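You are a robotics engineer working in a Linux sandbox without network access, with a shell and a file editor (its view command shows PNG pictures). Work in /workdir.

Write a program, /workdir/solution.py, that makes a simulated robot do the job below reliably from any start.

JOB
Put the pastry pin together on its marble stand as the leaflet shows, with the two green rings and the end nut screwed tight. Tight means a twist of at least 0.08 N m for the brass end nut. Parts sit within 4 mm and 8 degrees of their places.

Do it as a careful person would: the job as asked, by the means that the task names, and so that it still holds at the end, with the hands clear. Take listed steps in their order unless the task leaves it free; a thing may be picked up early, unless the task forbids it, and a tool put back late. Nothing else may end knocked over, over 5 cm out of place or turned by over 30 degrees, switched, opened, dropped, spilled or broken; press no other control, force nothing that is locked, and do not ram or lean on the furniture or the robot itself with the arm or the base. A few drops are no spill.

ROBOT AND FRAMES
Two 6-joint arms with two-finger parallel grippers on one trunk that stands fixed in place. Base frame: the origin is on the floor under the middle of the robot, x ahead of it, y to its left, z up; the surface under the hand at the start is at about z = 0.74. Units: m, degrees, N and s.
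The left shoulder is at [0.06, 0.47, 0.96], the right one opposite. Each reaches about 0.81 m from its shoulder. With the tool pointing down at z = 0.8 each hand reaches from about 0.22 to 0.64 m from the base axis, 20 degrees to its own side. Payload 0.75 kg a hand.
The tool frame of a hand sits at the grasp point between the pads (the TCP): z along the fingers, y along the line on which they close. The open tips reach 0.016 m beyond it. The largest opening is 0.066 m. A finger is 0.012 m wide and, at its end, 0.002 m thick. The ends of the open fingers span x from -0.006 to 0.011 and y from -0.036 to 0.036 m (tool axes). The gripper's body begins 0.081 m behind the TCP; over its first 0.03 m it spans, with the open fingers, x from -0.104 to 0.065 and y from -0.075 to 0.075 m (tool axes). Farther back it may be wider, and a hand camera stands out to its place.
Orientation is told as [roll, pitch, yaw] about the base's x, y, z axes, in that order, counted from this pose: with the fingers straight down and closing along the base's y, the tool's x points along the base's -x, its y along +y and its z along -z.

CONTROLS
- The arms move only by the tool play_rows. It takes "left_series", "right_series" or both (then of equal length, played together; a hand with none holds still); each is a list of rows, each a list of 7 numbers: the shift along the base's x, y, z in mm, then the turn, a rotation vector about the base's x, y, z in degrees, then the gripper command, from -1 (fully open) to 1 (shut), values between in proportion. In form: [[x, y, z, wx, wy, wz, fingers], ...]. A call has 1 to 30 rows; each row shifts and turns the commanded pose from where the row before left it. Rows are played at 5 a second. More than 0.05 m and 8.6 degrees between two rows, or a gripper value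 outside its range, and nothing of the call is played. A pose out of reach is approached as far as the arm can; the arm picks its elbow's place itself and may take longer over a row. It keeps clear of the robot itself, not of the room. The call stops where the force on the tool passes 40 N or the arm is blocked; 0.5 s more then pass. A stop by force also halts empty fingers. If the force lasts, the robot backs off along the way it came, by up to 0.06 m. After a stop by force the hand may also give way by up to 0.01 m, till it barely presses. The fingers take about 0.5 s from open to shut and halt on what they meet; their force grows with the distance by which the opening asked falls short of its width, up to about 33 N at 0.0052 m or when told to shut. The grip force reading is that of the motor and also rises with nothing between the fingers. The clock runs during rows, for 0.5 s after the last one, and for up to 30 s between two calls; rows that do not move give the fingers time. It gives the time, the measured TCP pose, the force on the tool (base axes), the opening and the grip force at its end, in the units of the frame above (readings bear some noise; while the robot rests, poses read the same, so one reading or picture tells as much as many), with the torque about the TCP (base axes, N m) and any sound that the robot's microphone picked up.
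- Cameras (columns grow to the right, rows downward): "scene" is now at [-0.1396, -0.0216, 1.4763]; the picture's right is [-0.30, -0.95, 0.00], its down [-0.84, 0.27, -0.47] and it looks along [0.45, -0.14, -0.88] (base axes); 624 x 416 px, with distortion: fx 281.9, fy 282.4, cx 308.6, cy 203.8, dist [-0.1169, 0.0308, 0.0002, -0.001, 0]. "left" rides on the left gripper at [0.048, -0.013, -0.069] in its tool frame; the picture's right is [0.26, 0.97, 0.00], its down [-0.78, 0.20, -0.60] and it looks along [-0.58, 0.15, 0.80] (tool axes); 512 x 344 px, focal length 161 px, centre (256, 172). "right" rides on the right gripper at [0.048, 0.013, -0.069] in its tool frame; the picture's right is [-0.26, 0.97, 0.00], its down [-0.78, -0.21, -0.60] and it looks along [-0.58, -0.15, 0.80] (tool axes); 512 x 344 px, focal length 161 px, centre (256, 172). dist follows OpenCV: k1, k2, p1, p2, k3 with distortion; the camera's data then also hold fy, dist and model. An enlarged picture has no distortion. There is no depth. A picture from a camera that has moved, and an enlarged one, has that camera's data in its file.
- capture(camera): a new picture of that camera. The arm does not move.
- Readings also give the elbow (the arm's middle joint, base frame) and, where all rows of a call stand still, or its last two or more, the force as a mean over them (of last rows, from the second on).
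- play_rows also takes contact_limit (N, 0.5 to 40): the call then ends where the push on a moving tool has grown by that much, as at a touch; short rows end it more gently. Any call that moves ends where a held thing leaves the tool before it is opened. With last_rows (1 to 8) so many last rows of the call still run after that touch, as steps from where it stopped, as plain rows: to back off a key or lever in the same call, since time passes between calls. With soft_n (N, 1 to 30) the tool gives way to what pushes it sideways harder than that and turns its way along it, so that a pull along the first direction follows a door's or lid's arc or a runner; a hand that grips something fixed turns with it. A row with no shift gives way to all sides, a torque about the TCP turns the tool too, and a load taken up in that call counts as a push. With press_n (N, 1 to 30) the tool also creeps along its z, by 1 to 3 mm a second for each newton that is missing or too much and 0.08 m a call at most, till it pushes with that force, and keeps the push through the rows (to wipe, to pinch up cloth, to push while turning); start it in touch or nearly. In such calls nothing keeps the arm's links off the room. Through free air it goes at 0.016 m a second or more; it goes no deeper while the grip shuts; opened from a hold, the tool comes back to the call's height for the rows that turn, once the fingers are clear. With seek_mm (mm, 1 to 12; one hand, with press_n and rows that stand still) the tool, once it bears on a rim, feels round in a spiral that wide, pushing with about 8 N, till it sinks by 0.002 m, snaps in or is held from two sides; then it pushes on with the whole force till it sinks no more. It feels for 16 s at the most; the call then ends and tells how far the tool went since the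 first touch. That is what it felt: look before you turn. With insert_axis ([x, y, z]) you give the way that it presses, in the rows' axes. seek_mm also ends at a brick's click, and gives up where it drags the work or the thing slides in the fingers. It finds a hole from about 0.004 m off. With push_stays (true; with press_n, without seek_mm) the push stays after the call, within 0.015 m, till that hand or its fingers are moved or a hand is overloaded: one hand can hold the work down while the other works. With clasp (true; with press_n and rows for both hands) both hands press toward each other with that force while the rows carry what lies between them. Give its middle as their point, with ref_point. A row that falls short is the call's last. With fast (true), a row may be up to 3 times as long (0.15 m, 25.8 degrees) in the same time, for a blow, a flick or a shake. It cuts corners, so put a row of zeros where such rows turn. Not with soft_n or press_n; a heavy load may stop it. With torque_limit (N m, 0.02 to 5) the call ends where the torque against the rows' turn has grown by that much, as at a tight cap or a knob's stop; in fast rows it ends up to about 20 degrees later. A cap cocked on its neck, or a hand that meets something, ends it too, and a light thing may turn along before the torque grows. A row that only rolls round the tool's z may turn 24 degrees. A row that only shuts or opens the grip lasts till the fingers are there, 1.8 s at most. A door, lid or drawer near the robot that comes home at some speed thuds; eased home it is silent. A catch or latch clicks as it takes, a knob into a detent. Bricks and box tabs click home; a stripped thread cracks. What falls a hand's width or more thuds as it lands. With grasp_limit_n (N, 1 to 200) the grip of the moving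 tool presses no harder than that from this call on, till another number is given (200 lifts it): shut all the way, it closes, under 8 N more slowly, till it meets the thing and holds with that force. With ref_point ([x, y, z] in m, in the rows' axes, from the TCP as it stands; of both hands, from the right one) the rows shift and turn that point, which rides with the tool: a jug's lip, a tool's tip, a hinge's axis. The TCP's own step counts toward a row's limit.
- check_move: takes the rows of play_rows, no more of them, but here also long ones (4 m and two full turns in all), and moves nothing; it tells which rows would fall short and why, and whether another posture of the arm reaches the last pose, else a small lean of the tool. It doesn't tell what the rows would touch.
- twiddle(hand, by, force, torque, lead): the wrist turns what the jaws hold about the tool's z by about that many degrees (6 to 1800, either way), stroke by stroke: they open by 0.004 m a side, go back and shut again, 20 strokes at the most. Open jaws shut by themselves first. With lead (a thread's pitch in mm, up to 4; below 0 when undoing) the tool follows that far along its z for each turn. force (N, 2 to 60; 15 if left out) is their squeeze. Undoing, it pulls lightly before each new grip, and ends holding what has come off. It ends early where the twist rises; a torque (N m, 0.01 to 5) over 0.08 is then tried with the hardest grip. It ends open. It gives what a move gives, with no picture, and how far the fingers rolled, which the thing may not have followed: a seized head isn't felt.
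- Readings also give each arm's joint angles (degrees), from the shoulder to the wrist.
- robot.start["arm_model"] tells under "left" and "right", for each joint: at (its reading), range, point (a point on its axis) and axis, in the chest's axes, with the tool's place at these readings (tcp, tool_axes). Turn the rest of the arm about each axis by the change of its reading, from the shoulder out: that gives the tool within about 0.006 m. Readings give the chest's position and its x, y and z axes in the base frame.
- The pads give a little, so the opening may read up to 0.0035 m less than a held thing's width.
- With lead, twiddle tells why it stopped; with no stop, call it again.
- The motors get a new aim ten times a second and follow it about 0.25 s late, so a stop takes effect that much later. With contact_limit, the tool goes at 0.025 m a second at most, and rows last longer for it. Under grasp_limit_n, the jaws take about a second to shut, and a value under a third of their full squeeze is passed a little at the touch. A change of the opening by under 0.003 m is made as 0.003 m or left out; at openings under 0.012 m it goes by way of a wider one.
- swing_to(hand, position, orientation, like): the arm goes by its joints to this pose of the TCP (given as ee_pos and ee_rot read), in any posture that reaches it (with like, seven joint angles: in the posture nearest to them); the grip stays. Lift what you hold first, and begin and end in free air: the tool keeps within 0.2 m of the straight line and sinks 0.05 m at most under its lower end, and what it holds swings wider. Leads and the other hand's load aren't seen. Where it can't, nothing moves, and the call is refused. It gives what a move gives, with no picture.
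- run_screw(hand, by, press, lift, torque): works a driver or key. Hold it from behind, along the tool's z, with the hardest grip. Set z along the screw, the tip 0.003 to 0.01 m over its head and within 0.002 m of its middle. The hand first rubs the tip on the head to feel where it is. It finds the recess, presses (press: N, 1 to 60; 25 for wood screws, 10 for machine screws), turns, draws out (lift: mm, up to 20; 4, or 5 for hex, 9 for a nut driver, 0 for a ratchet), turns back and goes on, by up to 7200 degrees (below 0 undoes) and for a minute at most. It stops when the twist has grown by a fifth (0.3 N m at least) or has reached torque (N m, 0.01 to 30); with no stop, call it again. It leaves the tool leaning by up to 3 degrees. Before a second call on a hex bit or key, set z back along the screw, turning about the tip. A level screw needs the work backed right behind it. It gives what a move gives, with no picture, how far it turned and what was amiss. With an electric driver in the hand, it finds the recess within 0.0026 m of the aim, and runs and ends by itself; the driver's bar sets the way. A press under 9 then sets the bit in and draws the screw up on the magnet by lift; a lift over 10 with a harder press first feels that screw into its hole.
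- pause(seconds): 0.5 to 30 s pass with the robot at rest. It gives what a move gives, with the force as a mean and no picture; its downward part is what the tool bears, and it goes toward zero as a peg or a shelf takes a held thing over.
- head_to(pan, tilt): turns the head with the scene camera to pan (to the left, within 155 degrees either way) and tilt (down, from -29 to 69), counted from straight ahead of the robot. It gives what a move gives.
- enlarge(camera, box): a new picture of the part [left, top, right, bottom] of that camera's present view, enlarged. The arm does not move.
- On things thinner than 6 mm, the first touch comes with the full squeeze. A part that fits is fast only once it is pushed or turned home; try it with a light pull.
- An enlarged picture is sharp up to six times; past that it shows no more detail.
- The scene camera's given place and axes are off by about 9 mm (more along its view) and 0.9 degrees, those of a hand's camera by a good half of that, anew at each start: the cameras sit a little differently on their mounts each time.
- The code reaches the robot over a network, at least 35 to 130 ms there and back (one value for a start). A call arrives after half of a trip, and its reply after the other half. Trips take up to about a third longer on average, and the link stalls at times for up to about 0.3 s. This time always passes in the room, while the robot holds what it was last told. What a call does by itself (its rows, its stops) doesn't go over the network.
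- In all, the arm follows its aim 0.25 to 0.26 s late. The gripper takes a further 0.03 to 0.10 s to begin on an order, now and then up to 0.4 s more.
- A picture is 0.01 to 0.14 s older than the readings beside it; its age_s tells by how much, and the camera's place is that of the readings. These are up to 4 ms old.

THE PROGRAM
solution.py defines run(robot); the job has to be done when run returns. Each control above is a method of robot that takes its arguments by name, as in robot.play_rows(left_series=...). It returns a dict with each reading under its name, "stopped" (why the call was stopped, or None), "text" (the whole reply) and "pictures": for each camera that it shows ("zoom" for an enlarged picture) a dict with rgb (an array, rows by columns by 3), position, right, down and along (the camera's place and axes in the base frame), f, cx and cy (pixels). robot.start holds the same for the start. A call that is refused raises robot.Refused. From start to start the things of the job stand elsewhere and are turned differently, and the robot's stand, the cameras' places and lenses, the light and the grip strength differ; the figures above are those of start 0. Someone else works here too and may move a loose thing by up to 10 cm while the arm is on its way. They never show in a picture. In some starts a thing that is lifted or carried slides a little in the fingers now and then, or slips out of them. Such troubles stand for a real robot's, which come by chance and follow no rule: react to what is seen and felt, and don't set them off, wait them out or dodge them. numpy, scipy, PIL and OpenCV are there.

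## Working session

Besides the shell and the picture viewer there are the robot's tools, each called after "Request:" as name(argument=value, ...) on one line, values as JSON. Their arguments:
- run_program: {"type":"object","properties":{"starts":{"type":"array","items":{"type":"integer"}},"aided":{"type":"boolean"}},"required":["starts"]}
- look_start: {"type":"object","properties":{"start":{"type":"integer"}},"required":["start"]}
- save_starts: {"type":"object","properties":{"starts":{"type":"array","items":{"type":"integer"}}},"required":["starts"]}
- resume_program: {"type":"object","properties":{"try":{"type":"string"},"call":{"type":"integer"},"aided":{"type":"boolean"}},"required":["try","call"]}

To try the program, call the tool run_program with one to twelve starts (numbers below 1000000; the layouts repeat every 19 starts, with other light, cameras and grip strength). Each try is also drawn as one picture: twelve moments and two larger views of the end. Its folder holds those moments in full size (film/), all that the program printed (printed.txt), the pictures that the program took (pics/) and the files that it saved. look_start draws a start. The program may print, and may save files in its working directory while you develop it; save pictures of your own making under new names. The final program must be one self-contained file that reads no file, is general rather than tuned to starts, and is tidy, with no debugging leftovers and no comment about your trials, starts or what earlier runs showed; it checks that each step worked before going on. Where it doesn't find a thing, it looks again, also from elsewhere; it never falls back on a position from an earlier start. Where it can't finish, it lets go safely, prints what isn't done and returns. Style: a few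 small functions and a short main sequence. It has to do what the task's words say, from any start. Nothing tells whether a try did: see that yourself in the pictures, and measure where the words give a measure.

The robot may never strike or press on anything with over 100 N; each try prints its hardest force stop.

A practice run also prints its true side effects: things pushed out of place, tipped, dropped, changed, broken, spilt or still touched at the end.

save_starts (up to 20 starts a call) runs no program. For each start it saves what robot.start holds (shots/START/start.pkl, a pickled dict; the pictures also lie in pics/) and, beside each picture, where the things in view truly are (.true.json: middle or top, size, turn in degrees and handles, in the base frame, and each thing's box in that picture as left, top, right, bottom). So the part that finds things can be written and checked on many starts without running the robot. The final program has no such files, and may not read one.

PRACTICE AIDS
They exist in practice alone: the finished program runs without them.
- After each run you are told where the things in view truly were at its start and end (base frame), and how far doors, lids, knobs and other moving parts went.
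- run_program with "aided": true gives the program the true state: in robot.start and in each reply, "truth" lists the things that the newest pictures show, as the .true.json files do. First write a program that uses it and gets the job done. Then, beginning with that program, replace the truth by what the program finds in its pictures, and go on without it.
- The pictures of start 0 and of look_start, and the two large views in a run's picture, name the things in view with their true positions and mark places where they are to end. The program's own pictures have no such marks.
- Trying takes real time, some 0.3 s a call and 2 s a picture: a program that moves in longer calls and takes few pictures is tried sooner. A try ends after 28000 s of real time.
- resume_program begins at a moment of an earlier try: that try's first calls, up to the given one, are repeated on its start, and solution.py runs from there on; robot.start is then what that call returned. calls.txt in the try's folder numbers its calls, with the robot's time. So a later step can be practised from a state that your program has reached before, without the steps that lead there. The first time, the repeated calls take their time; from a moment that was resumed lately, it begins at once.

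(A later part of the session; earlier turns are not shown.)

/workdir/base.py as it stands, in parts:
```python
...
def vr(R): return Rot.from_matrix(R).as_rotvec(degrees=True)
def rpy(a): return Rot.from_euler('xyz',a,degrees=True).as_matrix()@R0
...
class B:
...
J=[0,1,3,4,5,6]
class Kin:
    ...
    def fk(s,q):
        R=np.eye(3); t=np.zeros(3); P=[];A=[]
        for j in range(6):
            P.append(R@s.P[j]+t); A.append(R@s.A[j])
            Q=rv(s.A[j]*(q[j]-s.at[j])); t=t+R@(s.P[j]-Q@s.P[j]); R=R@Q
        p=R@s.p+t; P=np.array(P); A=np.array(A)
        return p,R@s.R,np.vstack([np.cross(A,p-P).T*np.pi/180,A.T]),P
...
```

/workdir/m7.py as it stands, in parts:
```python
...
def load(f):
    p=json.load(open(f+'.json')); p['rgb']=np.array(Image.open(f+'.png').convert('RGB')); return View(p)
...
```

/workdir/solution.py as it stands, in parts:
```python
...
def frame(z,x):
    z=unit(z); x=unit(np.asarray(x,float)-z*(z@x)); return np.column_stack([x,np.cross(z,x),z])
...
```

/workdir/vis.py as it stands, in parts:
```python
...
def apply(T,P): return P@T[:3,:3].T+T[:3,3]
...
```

View /workdir/v/a.png

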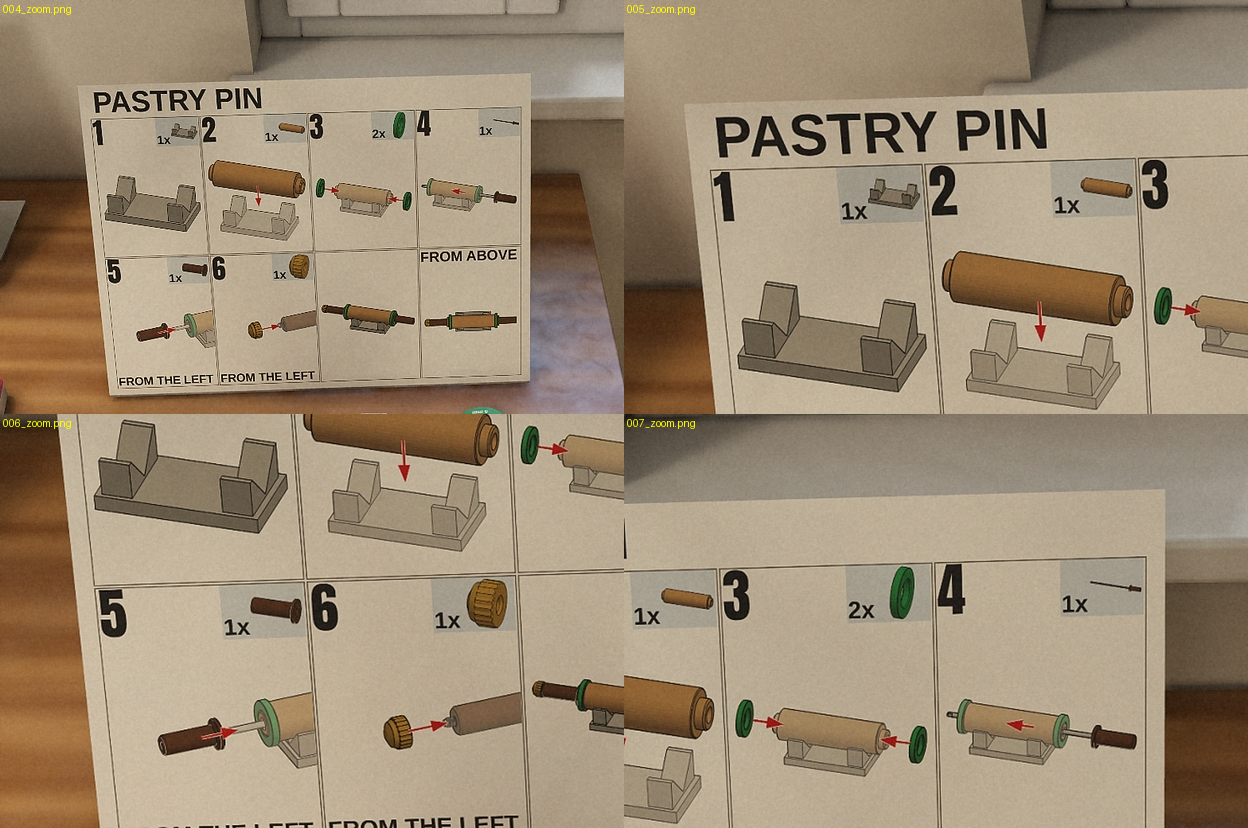

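```bash
cd /workdir; python3 - <<'E'
import pickle,numpy as np,base
np.set_printoptions(precision=4,suppress=True,linewidth=200)
for s in (0,7):
  st=pickle.load(open(f'shots/{s}/start.pkl','rb'))
  print(st['chest position'],st['chest axes'])
  if s==0: print(st['arm_model']['right']); print(st.keys())
  for h in('right','left'):
    K=base.Kin(st,h); p,R,J,P=K.fk(np.zeros(6))
    print(h,p*1000,R.round(4).tolist()); print(np.c_[P*1000,J[3:].T])
E
```

```text
[-0.0001, -0.0, 0.96] [[1.0, 0.0004, 0.0], [-0.0004, 1.0, 0.0], [0.0, 0.0, 1.0]]
{'at': [40.85, 8.59, 0.0, 82.64, 0.07, 90.05, 40.35], 'range': [[-175.0, 175.0], [-104.0, 70.0], [0.0, 0.0], [2.0, 178.0], [-175.0, 175.0], [-105.0, 126.0], [-175.0, 175.0]], 'point': [[0.06, -0.47, -0.048], [0.06, -0.47, 0.0], [0.06, -0.47, 0.0], [0.1385, -0.4022, 0.2877], [0.2897, -0.2714, 0.2834], [0.3653, -0.206, 0.2813], [0.3635, -0.2074, 0.1765]], 'axis': [[0.0, 0.0, 1.0], [-0.6541, 0.7564, 0.0], [0.0, 0.0, 0.0], [-0.6541, 0.7564, 0.0], [0.7563, 0.6539, -0.0216], [-0.654, 0.7565, 0.0012], [-0.0178, -0.0137, -0.9997]], 'slides': [False, False, False, False, False, False, False], 'tcp': [0.3619, -0.2087, 0.0816], 'tool_axes': [[-0.9998, -0.0078, 0.0171], [-0.008, 0.9999, -0.0136], [-0.017, -0.0137, -0.9998]]}
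dict_keys(['stopped', 'text', 'time_s', 'left_ee_pos', 'left_ee_rot', 'left_ft_force', 'left_torque', 'left_gripper_width', 'left_grasp_force', 'left_joint angles', 'left_elbow', 'right_ee_pos', 'right_ee_rot', 'right_ft_force', 'right_torque', 'right_gripper_width', 'right_grasp_force', 'right_joint angles', 'right_elbow', 'chest position', 'chest axes', 'head pan, tilt', 'pictures', 'arm_model'])
right [ 119.4943 -469.981  1759.6687] [[1.0, -0.0011, -0.0007], [0.0011, 1.0, -0.0001], [0.0007, 0.0001, 1.0]]
[[  60.088  -469.976   912.        0.        0.        1.    ]
 [  60.088  -469.976   960.       -0.0004    1.        0.    ]
 [ 119.6788 -470.0133 1259.9655   -0.0004    1.       -0.    ]
 [ 119.6862 -469.9761 1459.937     0.0001   -0.0001    1.    ]
 [ 119.64   -469.9574 1559.9216   -0.0004    1.        0.0001]
 [ 119.5757 -469.9772 1664.7464    0.0001   -0.        1.    ]]
left [ 119.1721  470.0423 1759.8779] [[1.0, 0.0004, -0.0007], [-0.0004, 1.0, -0.0001], [0.0007, 0.0001, 1.0]]
[[  59.712   470.024   911.9       0.        0.       -1.    ]
 [  59.712   470.024   960.       -0.0004    1.        0.    ]
 [ 119.1822  470.0152 1260.0341   -0.0004    1.        0.    ]
 [ 119.257   470.008  1460.0525    0.        0.       -1.    ]
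 [ 119.1876  470.0133 1560.1211   -0.0004    1.        0.    ]
 [ 119.2444  470.0858 1664.8524   -0.0001    0.       -1.    ]]
[-0.0, 0.0001, 0.96] [[1.0, 0.0, 0.0], [0.0, 1.0, 0.0], [0.0, 0.0, 1.0]]
right [ 119.5035 -469.8852 1759.6841] [[1.0, -0.0007, -0.0007], [0.0007, 1.0, 0.0], [0.0007, -0.0, 1.0]]
[[  60.     -469.9     911.9       0.        0.        1.    ]
 [  60.     -469.9     960.        0.        1.        0.    ]
 [ 119.5673 -469.8884 1259.9642    0.        1.       -0.    ]
 [ 119.5454 -469.856  1459.996     0.0001    0.        1.    ]
 [ 119.5931 -469.9021 1559.9399    0.0001    1.       -0.    ]
 [ 119.5654 -469.8729 1664.663     0.0001    0.        1.    ]]
left [ 119.4183  470.0524 1759.7065] [[1.0, 0.0009, -0.0008], [-0.0009, 1.0, -0.0], [0.0008, 0.0, 1.0]]
[[  60.      470.1     912.        0.        0.       -1.    ]
 [  60.      470.1     960.        0.        1.        0.    ]
 [ 119.5671  470.0422 1260.0216    0.        1.        0.    ]
 [ 119.5388  470.0905 1460.0012   -0.0001    0.       -1.    ]
 [ 119.5762  470.0744 1559.9642   -0.        1.        0.0001]
 [ 119.5603  470.0346 1664.6872    0.        0.       -1.    ]]
```

```bash
cd /workdir; cat runs/008_start7/pics/011_right.json; echo; cat runs/008_start7/pics/012_zoom.json; echo; cat runs/008_start7/pics/005_scene.json; echo; cat runs/008_start7/pics/006_zoom.json; echo; grep -n "Lathe(" m*.py | head -20; python3 - <<'E'
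import pickle,numpy as np
from scipy.spatial.transform import Rotation as Rot
np.set_printoptions(precision=3,suppress=True,linewidth=200)
log,_,_=pickle.load(open('runs/008_start7/views.pkl','rb'))
import base
out=[]
for tag,p,r,c in log:
  for h,s in(('right',1),('left',-1)):
    q=np.array(r[h+'_joint angles'])[[0,1,3,4,5,6]]*[s,1,1,s,1,s]
    R=base.rpy(r[h+'_ee_rot']); w=np.array(r[h+'_ee_pos'])*1000-R[:,2]*199.7
    A=Rot.from_euler('ZY',q[:2],degrees=True); B=Rot.from_euler('ZY',[q[0],q[1]+q[2]],degrees=True)
    w2=np.array([60,-470*s,960])+A.apply([59.55,0,300])+B.apply([0,0,300])
    R2=(B*Rot.from_euler('ZYZ',q[3:],degrees=True)).as_matrix()
    out.append(np.r_[w-w2,base.vr(R.T@R2)])
out=np.unique(np.array(out),axis=0); print(out.mean(0),out.std(0)); print(log[3][2]['text'])
E
```

```text
{"position": [0.3801, -0.1364, 1.0335], "right": [0.9651, -0.2226, -0.1378], "down": [-0.2132, -0.9738, 0.0793], "along": [-0.1519, -0.0471, -0.9873], "f": 161.3, "cx": 256.0, "cy": 172.0, "age_s": 0.027}
{"position": [0.3801, -0.1364, 1.0335], "right": [0.9651, -0.2226, -0.1378], "down": [-0.2132, -0.9738, 0.0792], "along": [-0.1519, -0.0471, -0.9873], "f": 374.8, "cx": 232.8, "cy": 190.6, "age_s": 0.044}
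{"position": [-0.1186, -0.0001, 1.4886], "right": [-0.0016, -1.0, 0.0], "down": [-0.766, 0.0012, -0.6429], "along": [0.6429, -0.001, -0.766], "f": 272.5, "cx": 308.6, "cy": 203.8, "fy": 273.0, "dist": [-0.1169, 0.0308, 0.0002, -0.001, 0], "model": "radial", "age_s": 0.052}
{"position": [-0.1186, -0.0001, 1.4886], "right": [-0.0016, -1.0, 0.0], "down": [-0.766, 0.0012, -0.6429], "along": [0.6429, -0.001, -0.766], "f": 1281.7, "cx": 266.2, "cy": 117.4, "age_s": 0.035}
m2.py:20:    return Lathe([(-e,rs-cr),(-e+ch,rs),(-zb-.01,rs),(-zb,24),(zb,24),(zb+.01,rs),(e-ch,rs),(e,rs-cr)],[(-e,rm),(-e+zf,rb),(e-zf,rb),(e,rm)])
m2.py:23:ring=lambda a:Lathe([(-a[0],28),(a[0],28)],[(-a[0],a[1]),(-a[0]+a[3],a[2]),(a[0]-a[3],a[2]),(a[0],a[1])])
m2.py:25:hd=lambda a:Lathe([(0,19),(a[0],19),(a[0]+.01,a[1]),(70-a[2],a[1]),(70,a[3])],[(0,a[4]),(70,a[4])])
m2.py:27:nut=lambda a:Lathe([(0,13),(a[0],13),(a[0]+.01,a[1]),(a[2],a[3])])
[-0.0998  0.029  -0.0647  0.0006  0.0364  0.0068] [0.2417 0.2611 0.2635 0.0466 0.0561 0.0708]
time_s: 13.1
left_ee_pos: [0.2995, 0.447, 1.0068]
left_ee_rot: [-1.0, 0.1, 0.1]
left_ft_force: [2.3, -1.7, 0.5]
left_mean force: [3.5, -1.69, 1.15]
left_torque: [0.05, 0.01, 0.13]
left_gripper_width: 0.0659
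left_grasp_force: 0.1
left_joint angles: [4.6, -21.4, 0.0, 121.9, 1.1, 79.6, 4.5]
left_elbow: [0.0059, 0.4741, 1.261]
right_ee_pos: [0.3675, -0.1391, 0.949]
right_ee_rot: [0.1, 33.0, -90.4]
right_ft_force: [-5.1, -5.0, -1.2]
right_mean force: [-5.93, -5.05, -0.27]
right_torque: [-0.1, -0.03, 0.2]
right_gripper_width: 0.0659
right_grasp_force: 0.0
right_joint angles: [35.9, 9.4, 0.0, 106.2, 35.4, 49.1, 106.2]
right_elbow: [0.147, -0.407, 1.246]
right joints allow a turn about the tool's z of: [70.0, -280.0]
chest position: [-0.0, 0.0001, 0.96]
chest axes: [[1.0, 0.0, 0.0], [0.0, 1.0, 0.0], [0.0, 0.0, 1.0]]
head pan, tilt: [-0.1, 50.0]
```

```bash
mkdir -p /workdir/src; cd /workdir/src
cat > a_geom.py <<'E'
"""Put the pastry pin together on its stand.

Lengths are in mm, angles in degrees, and poses are 4 x 4 matrices in the base frame.
Every part is found by fitting a model of its edges to the pictures.
"""
import cv2
import numpy as np
from numpy.linalg import inv, norm
from scipy.spatial import ConvexHull
from scipy.spatial.transform import Rotation

TABLE = 740.0


class Trouble(Exception):
    """A step could not be done."""


# ---------------------------------------------------------------- geometry

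def unit(v):
    return v / np.maximum(norm(v, axis=-1, keepdims=True), 1e-12)


def pose(position, rotation=np.eye(3)):
    matrix = np.eye(4)
    matrix[:3, :3], matrix[:3, 3] = rotation, position
    return matrix


def shift(x=0, y=0, z=0):
    return pose([x, y, z])


def twist(six):
    return pose(six[:3], cv2.Rodrigues(np.radians(np.array(six[3:], float)))[0])


def turn(x=0, y=0, z=0):
    return twist([0, 0, 0, x, y, z])


def gap(start, end):
    """The shift and the rotation vector that take one pose to another."""
    spin = Rotation.from_matrix(end[:3, :3] @ start[:3, :3].T)
    return np.r_[end[:3, 3] - start[:3, 3], spin.as_rotvec(degrees=True)]


def nudged(start, six):
    return pose(start[:3, 3] + six[:3], twist(six)[:3, :3] @ start[:3, :3])


def carry(matrix, points):
    return points @ matrix[:3, :3].T + matrix[:3, 3]


def grid(*axes):
    return np.stack(np.meshgrid(*axes), -1).reshape(-1, len(axes)).astype(float)


def lying(x, y, height, heading):
    """The pose of a thing whose z is level and whose y points up."""
    return shift(x, y, TABLE + height) @ turn(z=heading + 90) @ turn(x=90)


# ---------------------------------------------------------------- shapes

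class Lathe:
    """A body turned about z, given by the (z, radius) corners of its outside and its bore."""

    def __init__(self, outer, bore=()):
        self.outer, self.bore = np.array(outer, float), np.array(bore, float).reshape(-1, 2)
        self.corners = np.vstack([self.circle(z, r, 12)[0] for z, r in self.outer])

    @staticmethod
    def circle(z, radius, count):
        angle = np.arange(count) * 2 * np.pi / count
        c, s = np.cos(angle), np.sin(angle)
        return np.c_[c * radius, s * radius, 0 * c + z], np.c_[-s, c, 0 * c]

    def edges(self, eye):
        """Points on the rims and on the outline as seen from eye, with their directions."""
        found = [self.circle(z, r, int(16 + 1.5 * r)) for z, r in np.vstack([self.outer, self.bore])]
        for (z0, r0), (z1, r1) in zip(self.outer, self.outer[1:]):
            if r0 == r1 and z1 - z0 > 3:
                z = np.linspace(z0, z1, int(6 + (z1 - z0) / 5))[1:-1]
                for sign in (1, -1):
                    angle = np.arctan2(eye[1], eye[0]) + sign * np.arccos(r0 / max(r0, norm(eye[:2])))
                    found.append((grid([r0 * np.cos(angle)], [r0 * np.sin(angle)], z), grid([0], [0], 0 * z + 1)))
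        return [np.vstack(column) for column in zip(*found)]

    def hides(self, eye, points):
        steps = np.minimum(np.geomspace(0.5, 250, 60), norm(eye - points, axis=1)[:, None])
        along = points[:, None] + unit(eye - points)[:, None] * steps[..., None]
        radius, z = norm(along[..., :2], axis=2), along[..., 2]
        inside = (z > self.outer[0, 0] + 0.1) & (z < self.outer[-1, 0] - 0.1)
        inside &= radius < np.interp(z, *self.outer.T) - 0.1
        if len(self.bore):
            inside &= radius > np.interp(z, *self.bore.T) + 0.1
        return inside.any(1)


class Solid:
    """A body made of convex pieces, with the straight edges by which it is known."""

    def __init__(self, pieces, lines=()):
        self.pieces = [np.array(piece, float) for piece in pieces]
        self.corners = np.vstack(self.pieces)
        self.planes = [np.unique(ConvexHull(piece).equations.round(6), axis=0) for piece in self.pieces]
        self.points = self.directions = np.zeros((0, 3))
        for a, b in np.array(lines, float):
            steps = np.linspace(0, 1, int(min(6 + norm(b - a) / 4, 40)))[1:-1, None]
            self.points = np.vstack([self.points, a + steps * (b - a)])
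            self.directions = np.vstack([self.directions, 0 * steps + unit(b - a)])

    def edges(self, eye):
        return self.points, self.directions

    def hides(self, eye, points):
        hidden = np.zeros(len(points), bool)
        for planes in self.planes:
            height = points @ planes[:, :3].T + planes[:, 3] + 0.1
            rate = (eye - points) @ planes[:, :3].T + 1e-9
            enter = np.where(rate < 0, -height / rate, 0).max(1)
            leave = np.where(rate > 0, -height / rate, 1).min(1)
            hidden |= np.maximum(enter, 0) < np.minimum(leave, 1)
        return hidden

    def distances(self, points):
        """How near the points come to each piece."""
        return np.array([(points @ p[:, :3].T + p[:, 3]).max(1).min(initial=99) for p in self.planes])


def stand_shape():
    pieces, lines = [grid([-36, 36], [0, 12.7], [-65, 65])], []
    rim = [(36, 65), (36, -65), (-36, -65), (-36, 65), (36, 65)]
    lines += [((a, y, b), (c, y, d)) for y in (2.9, 12.7) for (a, b), (c, d) in zip(rim, rim[1:])]
    vee = [(-32, 12.7), (-32, 43.2), (-27.2, 43.2), (0, 16), (27.2, 43.2), (32, 43.2), (32, 12.7)]
    for ends in ((36, 60), (-36, -60)):
        pieces += [[(x, y, z) for x, y in half + [(0, 12.7)] for z in ends] for half in (vee[:4], vee[3:])]
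        lines += [((*a, z), (*b, z)) for z in ends for a, b in zip(vee, vee[1:])]
        lines += [((*a, ends[0]), (*a, ends[1])) for a in vee[1:-1]]
    return Solid(pieces, lines)


def finger_shape(opening):
    marks = np.array([[9.0, 0.12, 15.84], [-0.8, 0, 15.41], [3.0, 1.58, -2.51], [-21.6, 4.96, -50],
                      [20.2, 3.62, -38], [13.1, 3.46, -45], [-12.6, 5.12, -52], [8.7, 0.79, 17],
                      [20.6, 21.87, -38]])
    body = np.vstack([grid([-0.8, 9], [0.3, 2], [15.5]), grid([-21, 24], [5.3, 24], [-48]),
                      grid([36], [6, 24], [-55]), grid([-20, 30], [7, 25], [-81])])
    pieces, lines = [], []
    for mirror in ([1, 1, 1], [1, -1, 1]):
        pieces.append((body + [0, opening / 2, 0]) * mirror)
        lines += list(((marks + [0, opening / 2, 0]) * mirror)[[[0, 1], [1, 3], [0, 4], [2, 5], [2, 6], [7, 8]]])
    return Solid(pieces, lines)


STAND = stand_shape()
BARREL = Lathe([(-90, 13.5), (-88.5, 15), (-80.01, 15), (-80, 24), (80, 24), (80.01, 15), (88.5, 15), (90, 13.5)],
               [(-90, 8), (-84, 4.4), (84, 4.4), (90, 8)])
RING = Lathe([(-4.5, 28), (4.5, 28)], [(-4.5, 16.7), (-3.2, 15.4), (3.2, 15.4), (4.5, 16.7)])
GRIP = [(0, 19), (5, 19), (5.01, 12.5), (67.7, 12.5), (70, 11)]
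HANDLE = Lathe(GRIP, [(0, 4.5), (70, 4.5)])
AXLE = Lathe([(-260, 3), (-259, 4), (-0.01, 4)] + GRIP)
NUT = Lathe([(0, 13), (11, 13), (16, 11), (18, 5)])
BULK = Solid([grid([-28, 24], [-75, 75], [-110, -81]), grid([40, 66], [-24, 24], [-90, -65]),
              grid([-104, -58], [-23, 23], [-130, -90]), grid([-25, 25], [-30, 30], [-230, -110])])
E
cat > b_arm.py <<'E'


# ---------------------------------------------------------------- the arms

UPPER_ARM, FOREARM, HAND = np.array([59.55, 0, 300]), 300, 199.7
LOWEST = np.array([-170, -99, 16, -170, 8, -170])
HIGHEST = np.array([170, 66, 173, 170, 121, 170])
FRICTION = np.array([0.3, 0.65, 0.55, 0.22, 0.22, 0.22])
CAMERA_MOUNT = {'right': [47.8, 12.65, -69.7, -25.67, -33.38, 100.8],
                'left': [47.8, -12.65, -69.7, -31.14, -23.99, 72.44]}


class Arm:
    """An arm that makes up for the errors of its readings and for the friction in its joints.

    `error` holds what the pictures tell about the readings: six joint offsets, a shift of
    the shoulder, and a small twist of the tool that is good near the last picture only.
    `lead` holds, for each joint, how far its aim must lie ahead: for sag and for friction.
    """

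    def __init__(self, robot, name):
        self.robot, self.name, self.side = robot, name, 1 if name == 'left' else -1
        chest = pose(np.array(robot.start['chest position']) * 1000, np.array(robot.start['chest axes']).T)
        self.shoulder = chest @ pose(np.array(robot.start['arm_model'][name]['point'][1]) * 1000)
        self.signs = np.array([-self.side, 1, 1, -self.side, 1, -self.side])
        self.home = np.array([0, -20, 118, 0, 80, 0.0])
        self.error, self.doubt = np.zeros(15), np.diag([2.0] * 6 + [15] * 3 + [0.6] * 3 + [0.15] * 3) ** 2
        self.lead = np.c_[np.zeros(6), FRICTION]
        self.lead_doubt = np.array([np.diag([0.5, w / 4]) ** 2 for w in FRICTION])
        self.grip, self.load = -1, None
        self.read(robot.start)
        self.sent = self.forward(self.joints)

    def forward(self, q):
        upper = turn(z=q[0]) @ turn(y=q[1])
        wrist = upper @ pose(UPPER_ARM) @ turn(y=q[2]) @ shift(z=FOREARM)
        return self.shoulder @ wrist @ turn(z=q[3]) @ turn(y=q[4]) @ turn(z=q[5]) @ shift(z=HAND)

    def tool_at(self, q):
        return pose(self.error[6:9]) @ self.forward(q + self.error[:6]) @ twist(self.error[9:])

    @property
    def pose(self):
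        return self.tool_at(self.joints)

    def solve(self, target):
        """The joint readings at which the tool truly has this pose; None if out of reach."""
        wrist = inv(self.shoulder) @ pose(-self.error[6:9]) @ target @ inv(twist(self.error[9:])) @ shift(z=-HAND)
        (x, y, z), upper = wrist[:3, 3], norm(UPPER_ARM)
        cosine = (x * x + y * y + z * z - upper ** 2 - FOREARM ** 2) / (2 * upper * FOREARM)
        if abs(cosine) >= 1:
            return None
        bend, kink = np.arccos(cosine), np.arctan2(UPPER_ARM[0], UPPER_ARM[2])
        lean = np.arctan2(np.hypot(x, y), z) - np.arctan2(FOREARM * np.sin(bend), upper + FOREARM * cosine)
        q = np.degrees([np.arctan2(y, x), lean - kink, bend + kink])
        m = turn(y=-q[1] - q[2]) @ turn(z=-q[0]) @ wrist
        rest = np.arctan2([m[1, 2], np.hypot(m[0, 2], m[1, 2]), m[2, 1]], [m[0, 2], m[2, 2], -m[2, 0]])
        q = np.r_[q, np.degrees(rest)] - self.error[:6]
        return q if (q > LOWEST).all() and (q < HIGHEST).all() else None

    def read(self, reply):
        """Take in a reply; the tool's position is read more finely than the joints and refines them."""
        q = np.delete(reply[self.name + '_joint angles'], 2) * self.signs
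        tool = self.forward(q)
        slope = np.array([self.forward(q + d)[:3, 3] - tool[:3, 3] for d in np.eye(6) * 0.01]).T * 100
        miss = np.array(reply[self.name + '_ee_pos']) * 1000 - tool[:3, 3]
        self.joints = q + slope.T @ np.linalg.solve(slope @ slope.T + np.eye(3), miss)
        self.opening = reply[self.name + '_gripper_width'] * 1000
        self.reply = reply

    def play(self, aims, **options):
        """Send the joints through these aims; tell whether the robot played them all."""
        for first in range(0, len(aims), 30):
            rows = []
            for aim in aims[first:first + 30]:
                step = gap(self.sent, self.forward(aim))
                step = np.r_[step[:3].round(1), step[3:].round(2)]
                self.sent = nudged(self.sent, step)
                rows.append([*map(float, step), self.grip])
            self.read(self.robot.play_rows(**{self.name + '_series': rows}, **options))
            if self.reply['stopped']:
                self.sent = self.forward(self.joints + self.lead[:, 0])
                return False
        return True

    def follow(self, path, learn=True):
        """Move along a path of joint readings, then leave the joints slack."""
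        sag, friction = self.lead.T
        ways, way = [], np.zeros(6)
        for step in np.diff([self.joints, *path], axis=0):
            way = np.where(abs(step) > 0.015, np.sign(step), way)
            ways.append(way)
        aims = [q + sag + friction * w for q, w in zip(path, ways)]
        take_up = ways[0] if len(path) > 1 else -0.4 * np.where(way, way, 1)
        moved = norm(path[-1] - self.joints)
        done = self.play([self.joints + sag + friction * take_up, *aims, aims[-1], aims[-1], path[-1] + sag])
        if done and learn:
            self.learn_lead(aims[-1] - self.joints, way, moved)
        return done

    def learn_lead(self, needed, way, moved):
        for j, doubt in enumerate(self.lead_doubt):
            doubt += np.diag([min(0.02 + 0.01 * moved, 0.4), min(0.01 + 0.002 * moved, 0.05)]) ** 2
            if way[j]:
                row = np.array([1, way[j]])
                gain = doubt @ row / (row @ doubt @ row + 0.03 ** 2)
                self.lead[j] += gain * (needed[j] - row @ self.lead[j])
                doubt -= np.outer(gain, row @ doubt)
        self.lead[:, 1] = self.lead[:, 1].clip(0.3 * FRICTION, 2.5 * FRICTION)

    def line(self, target, stride=10, learn=True):
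        """Move the tool straight to the target, about stride mm in a row."""
        start = self.pose
        whole = gap(start, target)
        count = max(1, int(norm(whole[:3]) / stride), int(norm(whole[3:]) / 3))
        path = [self.solve(nudged(start, whole * (k + 1) / count)) for k in range(count)]
        if any(q is None for q in path) or abs(np.diff([self.joints, *path], axis=0)).max() > 45:
            raise Trouble(f'the {self.name} arm cannot reach along its way')
        return self.follow(path, learn)

    def settle(self, target, within=0.4, stride=10, learn=True):
        """Go to the target and correct until the tool is there."""
        for _ in range(6):
            self.line(target, stride, learn)
            miss = gap(self.pose, target)
            if norm(miss[:3]) < within and norm(miss[3:]) < within:
                break
        return norm(miss[:3])

    def sweep(self, stops):
        """The path that leads joint by joint through these postures."""
        path = [self.joints]
        for stop in stops:
            way = stop - path[-1]
            pace = max(norm(gap(self.forward(q), self.forward(q + way / 20)) / ([28] * 3 + [6] * 3))
                       for q in np.linspace(path[-1], stop, 8))
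            path += list(np.linspace(path[-1], stop, int(pace * 20) + 2)[1:])
        return path[1:]

    def go_home(self):
        """Swing to the home posture; this also tells the program where the robot's aim lies."""
        tool = self.forward(self.home)
        angles = Rotation.from_matrix((tool @ turn(y=180))[:3, :3]).as_euler('xyz', degrees=True)
        self.read(self.robot.swing_to(hand=self.name, position=(tool[:3, 3] / 1000).tolist(), orientation=angles.tolist(),
                                      like=np.insert(self.home * self.signs, 2, 0).tolist()))
        self.sent = tool

    def set_fingers(self, opening, **options):
        self.grip = float(np.clip(1 - opening / 33, -1, 1))
        self.read(self.robot.play_rows(**{self.name + '_series': [[0] * 6 + [self.grip]] * 3}, **options))
E
cat > x_collect.py <<'E'

import pickle
np.set_printoptions(precision=2,suppress=True,linewidth=200)
def run(robot):
    arms=[Arm(robot,n) for n in('right','left')]
    for a in arms:
        a.go_home(); e0=a.joints-a.home
        a.play([a.home+.001]*2)
        if robot.start['truth'][0]['centre'][1]==-.059: print(e0,a.joints-a.home)
    robot.head_to(pan=0,tilt=46)
    p=robot.capture(camera='scene')['pictures']['scene']
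    def box(lo,hi):
        P=grid(*zip(lo,hi))/1000-p['position']; u=np.c_[P@p['right'],P@p['down']]/(P@p['along'])[:,None]*p['f']+[p['cx'],p['cy']]
        c=(u.max(0)+u.min(0))/2; h=max((u.max(0)-u.min(0))/[624,416])*np.array([312,208])
        return [int(v) for v in np.r_[np.maximum(c-h,0),np.minimum(c+h,[624,416])]]
    pics=[p]+[robot.enlarge(camera='scene',box=box(lo,hi))['pictures']['zoom'] for lo,hi in(((260,-430,740),(700,430,900)),((260,-420,740),(620,40,800)),((260,-60,740),(620,400,800)))]
    r=robot.capture(camera='scene')
    pickle.dump((pics,r['truth'],robot.start),open('survey.pkl','wb'))
    if robot.start['truth'][0]['centre'][1]!=-.059: return
    rng=np.random.default_rng(0)
    for a in arms:
        for k in range(4):
            T=shift(420+rng.uniform(-40,40),a.side*(180+rng.uniform(-50,50)),900)@turn(z=-a.side*rng.uniform(40,90))@turn(y=180-rng.uniform(0,50))
            a.follow(a.sweep([a.solve(T)])); out=[gap(a.pose,T)]
            for d in([0,0,0],[0,0,0],[0,0,-30],[0,0,0],[1,-1,0],[0,0,0],[0,15,0],[0,0,0]):
                T=shift(*d)@T; a.line(T); out.append(gap(a.pose,T))
            out=np.array(out); print(norm(out[:,:3],axis=1),norm(out[:,3:],axis=1).max().round(2),a.lead.T.ravel())
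        a.follow(a.sweep([a.home]))
E
cat a_geom.py b_arm.py x_collect.py > ../solution.py; cd ..; python3 - <<'E'
import pickle,numpy as np,solution as S
class R: start=pickle.load(open('shots/0/start.pkl','rb'))
for n in('left','right'):
    a=S.Arm(R,n); print(a.joints,a.pose[:3,3],a.solve(a.pose)); 
    from scipy.spatial.transform import Rotation
    print(Rotation.from_matrix((a.pose@S.turn(y=180))[:3,:3]).as_euler('xyz',degrees=True),a.forward(a.home)[:3,3],len(a.sweep([a.home])))
E
```

```text
[-52.39  19.61  76.28  -0.1   85.48 -52.2 ] [334.49 113.1  992.2 ] [-52.39  19.61  76.28  -0.1   85.48 -52.2 ]
[ 1.02  0.91 -0.15] [ 317.11  470.13 1020.94] 17
[40.81  8.61 82.6   0.1  90.09 40.4 ] [ 361.9 -208.7 1041.7] [40.81  8.61 82.6   0.1  90.09 40.4 ]
[-0.77  1.06  0.42] [ 317.49 -469.87 1020.94] 12
```

Request:
run_program(starts=[0], aided=true)

```text
start 0: the program ran to its end; ended at 151 s after 84 calls; force stops 0; side effects: none; picture: runs/009_start0/film.png
truly, at the start (base frame, m): marble pin stand middle [0.475, -0.059, 0.762], turned -92.0 degrees; pin barrel middle [0.396, 0.02, 0.781], turned 179.0 degrees; green gauge ring middle [0.412, -0.172, 0.744], turned -97.0 degrees; green gauge ring middle [0.318, -0.255, 0.744], turned 119.0 degrees; handled axle middle [0.327, -0.029, 0.766], turned 85.0 degrees; loose pin handle middle [0.383, 0.217, 0.775], turned -93.0 degrees; brass end nut middle [0.322, 0.279, 0.749], turned 49.0 degrees; notched rest middle [0.365, -0.03, 0.754], turned -91.0 degrees; orange gauge ring middle [0.475, 0.215, 0.744], turned -90.0 degrees; tamarind ball middle [0.39, 0.317, 0.755], turned -97.0 degrees; orange gauge ring middle [0.475, -0.245, 0.744], turned -90.0 degrees; coconut tart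 middle [0.475, 0.317, 0.751], turned -90.0 degrees; pastry pin leaflet middle [0.654, 0.035, 0.873], turned -97.0 degrees; coconut tart middle [0.39, 0.393, 0.751], turned -97.0 degrees; pink coconut square middle [0.56, 0.317, 0.754], turned -83.0 degrees; coconut drop middle [0.475, 0.393, 0.754], turned -90.0 degrees
truly, at the end (base frame, m): marble pin stand middle [0.475, -0.059, 0.762], turned -92.0 degrees; pin barrel middle [0.396, 0.02, 0.781], turned 179.0 degrees; green gauge ring middle [0.412, -0.172, 0.744], turned -97.0 degrees; green gauge ring middle [0.318, -0.255, 0.744], turned 119.0 degrees; handled axle middle [0.327, -0.029, 0.766], turned 85.0 degrees; loose pin handle middle [0.383, 0.217, 0.775], turned -93.0 degrees; brass end nut middle [0.322, 0.279, 0.749], turned 49.0 degrees; short divider middle [0.302, 0.575, 0.759], turned -90.0 degrees; short divider middle [0.331, 0.575, 0.759], turned -90.0 degrees; short divider middle [0.36, 0.575, 0.759], turned -90.0 degrees; coconut tart middle [0.39, 0.393, 0.751], turned -97.0 degrees; long divider middle [0.389, 0.575, 0.759], turned -90.0 degrees; divider rack middle [0.36, 0.575, 0.747], turned -90.0 degrees; long divider middle [0.418, 0.575, 0.759], turned -90.0 degrees; tamarind ball middle [0.39, 0.317, 0.755], turned -97.0 degrees; coconut drop middle [0.475, 0.393, 0.754], turned -90.0 degrees
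[ 0.13  1.07 -0.13  0.22  0.3   0.  ] [ 0.13  1.03 -0.02  0.22  0.27  0.  ]
[-0.35  0.94 -0.1   0.16  0.17 -0.4 ] [-0.29  0.82  0.03  0.11  0.14 -0.3 ]
[11.17  1.61  2.07  2.19  1.68  0.96  2.08  2.38  2.36] 1.4 [-0.06 -1.5  -0.14  0.01 -0.13 -0.01  0.29  0.8   0.52  0.23  0.36  0.2 ]
[2.79 2.42 1.17 2.33 2.37 1.88 0.64 2.63 1.24] 0.77 [ 0.12 -0.99 -0.51  0.11  0.08  0.06  0.33  0.6   0.36  0.15  0.11  0.34]
[3.06 2.52 1.1  1.03 2.85 1.94 1.68 2.71 2.03] 0.47 [ 0.09 -1.1  -0.57  0.03 -0.07  0.14  0.38  0.71  0.44  0.07  0.13  0.39]
[1.99 1.57 1.54 1.1  1.89 1.15 0.54 2.56 2.6 ] 0.35 [-0.09 -1.14 -0.78  0.12  0.09  0.15  0.34  0.79  0.52  0.1   0.1   0.3 ]
[11.56  2.46  3.94  3.6   1.06  1.52  1.05  2.43  2.34] 1.69 [-0.13 -1.16 -0.45 -0.15 -0.07  0.07  0.19  0.65  0.43  0.07  0.13  0.08]
[3.53 2.38 1.26 0.6  4.17 2.63 2.15 0.84 1.46] 0.71 [ 0.07 -0.92 -0.47 -0.32 -0.13  0.19  0.17  0.59  0.38  0.21  0.07  0.19]
[1.72 1.03 0.97 1.12 1.27 0.27 0.4  1.82 2.23] 0.56 [ 0.02 -0.99 -0.46 -0.08  0.23 -0.27  0.17  0.65  0.47  0.07  0.07  0.1 ]
[1.37 1.56 1.37 2.18 1.54 2.52 0.53 2.08 1.24] 0.5 [-0.04 -0.98 -0.43 -0.29  0.    0.16  0.24  0.64  0.56  0.13  0.07  0.13]
```

```bash
cd /workdir/src
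cat > x_fric.py <<'E'

import pickle
np.set_printoptions(precision=2,suppress=True,linewidth=200)
def run(robot):
    a=Arm(robot,'right'); a.go_home(); log=[]
    rng=np.random.default_rng(0)
    T=shift(440,-180,900)@turn(z=70)@turn(y=140)
    q0=a.solve(T); a.follow(a.sweep([q0]))
    sag=np.array([0,-1.0,-.5,0,0,0]); w=np.array([.3,.7,.5,.2,.2,.25])
    def pl(tag,aims):
        a.play(aims); log.append((tag,np.array(aims),a.joints.copy(),a.reply['time_s'],a.reply['right_ft_force'],a.reply['right_torque']))
    for k in range(40):
        d=np.where(rng.uniform(-.6,.6,6)>a.joints-q0,1,-1); de=rng.uniform(.1,.5,6)
        aim=a.joints+sag+d*(w+de)
        pl('move',[a.joints+sag,aim,aim,aim])
        if k%2: pl('hold',[aim]*5)
        pl('relax',[a.joints+sag]*1)
        if k%4==0: pl('hold2',[a.joints*0+log[-1][1][0]]*10)
    pickle.dump(log,open('fric.pkl','wb'))
E
cat a_geom.py b_arm.py x_fric.py > ../solution.py
```

```text
(no output)
```

Request:
run_program(starts=[0], aided=true)

```text
start 0: the program ran to its end; ended at 153 s after 112 calls; force stops 0; side effects: none; picture: runs/010_start0/film.png
truly, at the start (base frame, m): marble pin stand middle [0.475, -0.059, 0.762], turned -92.0 degrees; pin barrel middle [0.396, 0.02, 0.781], turned 179.0 degrees; green gauge ring middle [0.412, -0.172, 0.744], turned -97.0 degrees; green gauge ring middle [0.318, -0.255, 0.744], turned 119.0 degrees; handled axle middle [0.327, -0.029, 0.766], turned 85.0 degrees; loose pin handle middle [0.383, 0.217, 0.775], turned -93.0 degrees; brass end nut middle [0.322, 0.279, 0.749], turned 49.0 degrees; notched rest middle [0.365, -0.03, 0.754], turned -91.0 degrees; orange gauge ring middle [0.475, 0.215, 0.744], turned -90.0 degrees; tamarind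 ball middle [0.39, 0.317, 0.755], turned -97.0 degrees; orange gauge ring middle [0.475, -0.245, 0.744], turned -90.0 degrees; coconut tart middle [0.475, 0.317, 0.751], turned -90.0 degrees; pastry pin leaflet middle [0.654, 0.035, 0.873], turned -97.0 degrees; coconut tart middle [0.39, 0.393, 0.751], turned -97.0 degrees; pink coconut square middle [0.56, 0.317, 0.754], turned -83.0 degrees; coconut drop middle [0.475, 0.393, 0.754], turned -90.0 degrees
truly, at the end (base frame, m): marble pin stand middle [0.475, -0.059, 0.762], turned -92.0 degrees; pin barrel middle [0.396, 0.02, 0.781], turned 179.0 degrees; green gauge ring middle [0.412, -0.172, 0.744], turned -97.0 degrees; green gauge ring middle [0.318, -0.255, 0.744], turned 119.0 degrees; handled axle middle [0.327, -0.029, 0.766], turned 85.0 degrees; loose pin handle middle [0.383, 0.217, 0.775], turned -93.0 degrees; brass end nut middle [0.322, 0.279, 0.749], turned 49.0 degrees; orange gauge ring middle [0.475, -0.245, 0.744], turned -90.0 degrees; notched rest middle [0.365, -0.03, 0.754], turned -91.0 degrees; orange gauge ring middle [0.475, 0.215, 0.744], turned -90.0 degrees; pastry pin leaflet middle [0.654, 0.035, 0.873], turned -97.0 degrees; tamarind ball middle [0.39, 0.317, 0.755], turned -97.0 degrees; coconut tart middle [0.475, 0.317, 0.751], turned -90.0 degrees; coconut tart middle [0.39, 0.393, 0.751], turned -97.0 degrees; pink coconut square middle [0.56, 0.317, 0.754], turned -83.0 degrees; coconut drop middle [0.475, 0.393, 0.754], turned -90.0 degrees
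```

```bash
cd /workdir; python3 - <<'E'
import pickle,numpy as np,glob
np.set_printoptions(precision=2,suppress=True,linewidth=200,formatter={'float':lambda x:f'{x:5.2f}'})
L=pickle.load(open(sorted(glob.glob('runs/*/fric.pkl'))[-1],'rb'))
for i in range(1,22):
    t,a,q,ti,f,tq=L[i]; print(f'{t:6s}{ti-L[i-1][3]:4.1f} lead',a[-1]-q,'moved',q-L[i-1][2])
for tag in('move','hold','relax','hold2'):
    M=np.array([np.r_[L[i][1][-1]-L[i][2],L[i][2]-L[i-1][2],np.sign(L[j][1][-1]-L[j][1][0])] for i in range(1,len(L)) if L[i][0]==tag for j in [max(k for k in range(i+1) if L[k][0]=='move')]])
    print(tag)
    for s in(1,-1):
        A=np.where(M[:,12:]==s,M[:,:6],np.nan); B=np.where(M[:,12:]==s,M[:,6:12],np.nan)
        print(s,'lead',np.nanmean(A,0),'sd',np.nanstd(A,0),'moved',np.nanmean(B,0),'sd',np.nanstd(B,0))
E
```

```text
relax  0.8 lead [-0.01 -0.97 -0.50  0.20  0.02  0.00] moved [ 0.01 -0.03 -0.00 -0.20 -0.02 -0.00]
hold2  2.6 lead [ 0.01 -0.99 -0.43  0.21 -0.08  0.00] moved [-0.02  0.02 -0.07 -0.01  0.10  0.00]
move   1.4 lead [ 0.32 -1.60  0.11  0.45 -0.15 -0.41] moved [ 0.20 -0.37  0.00 -0.10  0.72 -0.20]
hold   1.6 lead [ 0.29 -1.57  0.07  0.44 -0.11 -0.41] moved [ 0.03 -0.03  0.04  0.01 -0.04  0.00]
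relax  0.8 lead [-0.02 -0.98 -0.51  0.20 -0.01  0.10] moved [ 0.02 -0.02  0.01 -0.20  0.01 -0.10]
move   1.4 lead [-0.33 -1.70  0.13  0.69 -0.43 -0.47] moved [-0.34 -0.25  0.03 -0.10 -0.08  0.00]
relax  0.8 lead [ 0.02 -1.00 -0.49  0.20 -0.09  0.00] moved [-0.02  0.00 -0.01 -0.20  0.09  0.00]
move   1.4 lead [-0.42 -0.37 -0.00  0.57 -0.04  0.00] moved [-0.21  0.30  0.26  0.09 -0.35 -0.60]
hold   1.6 lead [-0.40 -0.36 -0.06  0.56 -0.02  0.00] moved [-0.02 -0.00  0.06  0.01 -0.02  0.00]
relax  0.8 lead [ 0.03 -0.99 -0.52  0.31 -0.10 -0.30] moved [-0.03 -0.01  0.02 -0.31  0.10  0.30]
move   1.4 lead [-0.39 -0.32  0.13  0.80 -0.27 -0.57] moved [-0.14  0.18  0.15 -0.18 -0.13  0.20]
relax  0.8 lead [ 0.01 -0.99 -0.52  0.21 -0.01 -0.10] moved [-0.01 -0.01  0.02 -0.21  0.01  0.10]
hold2  2.6 lead [-0.00 -0.99 -0.48  0.30 -0.09 -0.10] moved [ 0.01  0.00 -0.04 -0.09  0.08  0.00]
move   1.4 lead [ 0.31 -1.37 -0.91  0.66 -0.27 -0.72] moved [ 0.17 -0.80 -0.33 -0.32 -0.28  0.00]
hold   1.6 lead [ 0.26 -1.38 -0.82  0.65 -0.29 -0.72] moved [ 0.05  0.01 -0.10  0.01  0.01  0.00]
relax  0.8 lead [ 0.01 -1.01 -0.47  0.40 -0.08 -0.20] moved [-0.01  0.01 -0.03 -0.40  0.08  0.20]
move   1.3 lead [ 0.27 -0.26 -0.09  0.39 -0.03 -0.14] moved [ 0.51  0.24  0.49  0.10 -0.49  0.80]
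relax  0.8 lead [ 0.01 -0.98 -0.55  0.31 -0.13 -0.10] moved [-0.01 -0.02  0.05 -0.31  0.13  0.10]
move   1.4 lead [-0.42 -0.60 -0.61  0.75 -0.46 -0.73] moved [-0.35  0.78 -0.50 -0.11 -0.23  0.00]
hold   1.6 lead [-0.41 -0.60 -0.57  0.75 -0.43 -0.73] moved [-0.02  0.01 -0.04  0.01 -0.03  0.00]
relax  0.8 lead [ 0.00 -1.00 -0.49  0.20  0.00  0.00] moved [-0.00  0.00 -0.01 -0.20 -0.00  0.00]
move
1 lead [ 0.31 -0.32 -0.02  0.40  0.08  0.10] sd [ 0.09  0.11  0.14  0.33  0.16  0.31] moved [ 0.31  0.35  0.30  0.12  0.45  0.47] sd [ 0.14  0.16  0.20  0.35  0.18  0.32]
-1 lead [-0.38 -1.57 -0.90   nan -0.19 -0.30] sd [ 0.12  0.09  0.16   nan  0.16  0.32] moved [-0.24 -0.48 -0.41   nan -0.32 -0.25] sd [ 0.16  0.16  0.16   nan  0.19  0.34]
hold
1 lead [ 0.30 -0.35 -0.12  0.38  0.11  0.09] sd [ 0.06  0.13  0.17  0.39  0.20  0.35] moved [ 0.02  0.01  0.05  0.00 -0.04  0.02] sd [ 0.01  0.01  0.01  0.01  0.03  0.04]
-1 lead [-0.36 -1.51 -0.85   nan -0.16 -0.35] sd [ 0.10  0.08  0.17   nan  0.16  0.36] moved [-0.02 -0.04 -0.05   nan -0.01 -0.00] sd [ 0.01  0.02  0.03   nan  0.03  0.00]
relax
1 lead [ 0.00 -1.00 -0.51  0.26 -0.06 -0.06] sd [ 0.02  0.02  0.02  0.14  0.11  0.09] moved [-0.00 -0.00  0.01 -0.26  0.06  0.06] sd [ 0.02  0.02  0.02  0.14  0.11  0.09]
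-1 lead [ 0.00 -0.99 -0.48  0.20 -0.09 -0.06] sd [ 0.02  0.02  0.01  0.00  0.09  0.17] moved [-0.00 -0.01 -0.02 -0.20  0.09  0.06] sd [ 0.02  0.02  0.01  0.00  0.09  0.17]
hold2
1 lead [ 0.01 -1.00 -0.48  0.26 -0.12 -0.05] sd [ 0.01  0.01  0.02  0.12  0.05  0.05] moved [-0.00 -0.01 -0.03 -0.07  0.11  0.05] sd [ 0.01  0.01  0.02  0.09  0.08  0.05]
-1 lead [ 0.00 -0.98 -0.46  0.21 -0.12 -0.03] sd [ 0.02  0.01  0.02  0.00  0.08  0.19] moved [ 0.00 -0.00 -0.02 -0.01  0.03  0.03] sd [ 0.02  0.01  0.03  0.00  0.04  0.04]<stdin>:11: RuntimeWarning: Mean of empty slice
numpy/lib/_nanfunctions_impl.py:2015: RuntimeWarning: Degrees of freedom <= 0 for slice.
  var = nanvar(a, axis=axis, dtype=dtype, out=out, ddof=ddof,
```

```bash
cd /workdir/src
cat > x_fric.py <<'E'

import pickle
np.set_printoptions(precision=2,suppress=True,linewidth=200)
def run(robot):
    a=Arm(robot,'right'); a.go_home(); log=[]
    rng=np.random.default_rng(0)
    T=shift(440,-180,900)@turn(z=70)@turn(y=140)
    q0=a.solve(T); a.follow(a.sweep([q0]))
    sag=np.array([0,-1.0,-.5,.4,0,-.1]); w=np.array([.3,.65,.45,.2,.15,.2])
    for k in range(150):
        d=np.where(rng.uniform(-1.5,1.5,6)>a.joints-q0,1,-1); de=rng.uniform(.6,1.2,6)
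        n=(1,2,5)[k%3]; q=a.joints.copy()
        aims=[q+sag+d*(w+de*(i+1)/n) for i in range(n)]
        a.play(aims+aims[-1:]*3); log.append((n,d,q,np.array(aims),a.joints.copy(),a.reply['right_joint angles'],a.reply['right_ft_force'],a.reply['right_torque']))
    pickle.dump(log,open('fric.pkl','wb'))
E
cat a_geom.py b_arm.py x_fric.py > ../solution.py
```

```text
(no output)
```

Request:
run_program(starts=[0], aided=true)

```text
start 0: the program ran to its end; ended at 267 s after 152 calls; force stops 0; side effects: none; picture: runs/011_start0/film.png
truly, at the start (base frame, m): marble pin stand middle [0.475, -0.059, 0.762], turned -92.0 degrees; pin barrel middle [0.396, 0.02, 0.781], turned 179.0 degrees; green gauge ring middle [0.412, -0.172, 0.744], turned -97.0 degrees; green gauge ring middle [0.318, -0.255, 0.744], turned 119.0 degrees; handled axle middle [0.327, -0.029, 0.766], turned 85.0 degrees; loose pin handle middle [0.383, 0.217, 0.775], turned -93.0 degrees; brass end nut middle [0.322, 0.279, 0.749], turned 49.0 degrees; notched rest middle [0.365, -0.03, 0.754], turned -91.0 degrees; orange gauge ring middle [0.475, 0.215, 0.744], turned -90.0 degrees; tamarind ball middle [0.39, 0.317, 0.755], turned -97.0 degrees; orange gauge ring middle [0.475, -0.245, 0.744], turned -90.0 degrees; coconut tart middle [0.475, 0.317, 0.751], turned -90.0 degrees; pastry pin leaflet middle [0.654, 0.035, 0.873], turned -97.0 degrees; coconut tart middle [0.39, 0.393, 0.751], turned -97.0 degrees; pink coconut square middle [0.56, 0.317, 0.754], turned -83.0 degrees; coconut drop middle [0.475, 0.393, 0.754], turned -90.0 degrees
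truly, at the end (base frame, m): marble pin stand middle [0.475, -0.059, 0.762], turned -92.0 degrees; pin barrel middle [0.396, 0.02, 0.781], turned 179.0 degrees; green gauge ring middle [0.412, -0.172, 0.744], turned -97.0 degrees; green gauge ring middle [0.318, -0.255, 0.744], turned 119.0 degrees; handled axle middle [0.327, -0.029, 0.766], turned 85.0 degrees; loose pin handle middle [0.383, 0.217, 0.775], turned -93.0 degrees; brass end nut middle [0.322, 0.279, 0.749], turned 49.0 degrees; orange gauge ring middle [0.475, -0.245, 0.744], turned -90.0 degrees; notched rest middle [0.365, -0.03, 0.754], turned -91.0 degrees; orange gauge ring middle [0.475, 0.215, 0.744], turned -90.0 degrees; pastry pin leaflet middle [0.654, 0.035, 0.873], turned -97.0 degrees; tamarind ball middle [0.39, 0.317, 0.755], turned -97.0 degrees; coconut tart middle [0.475, 0.317, 0.751], turned -90.0 degrees; coconut tart middle [0.39, 0.393, 0.751], turned -97.0 degrees; pink coconut square middle [0.56, 0.317, 0.754], turned -83.0 degrees; coconut drop middle [0.475, 0.393, 0.754], turned -90.0 degrees
```

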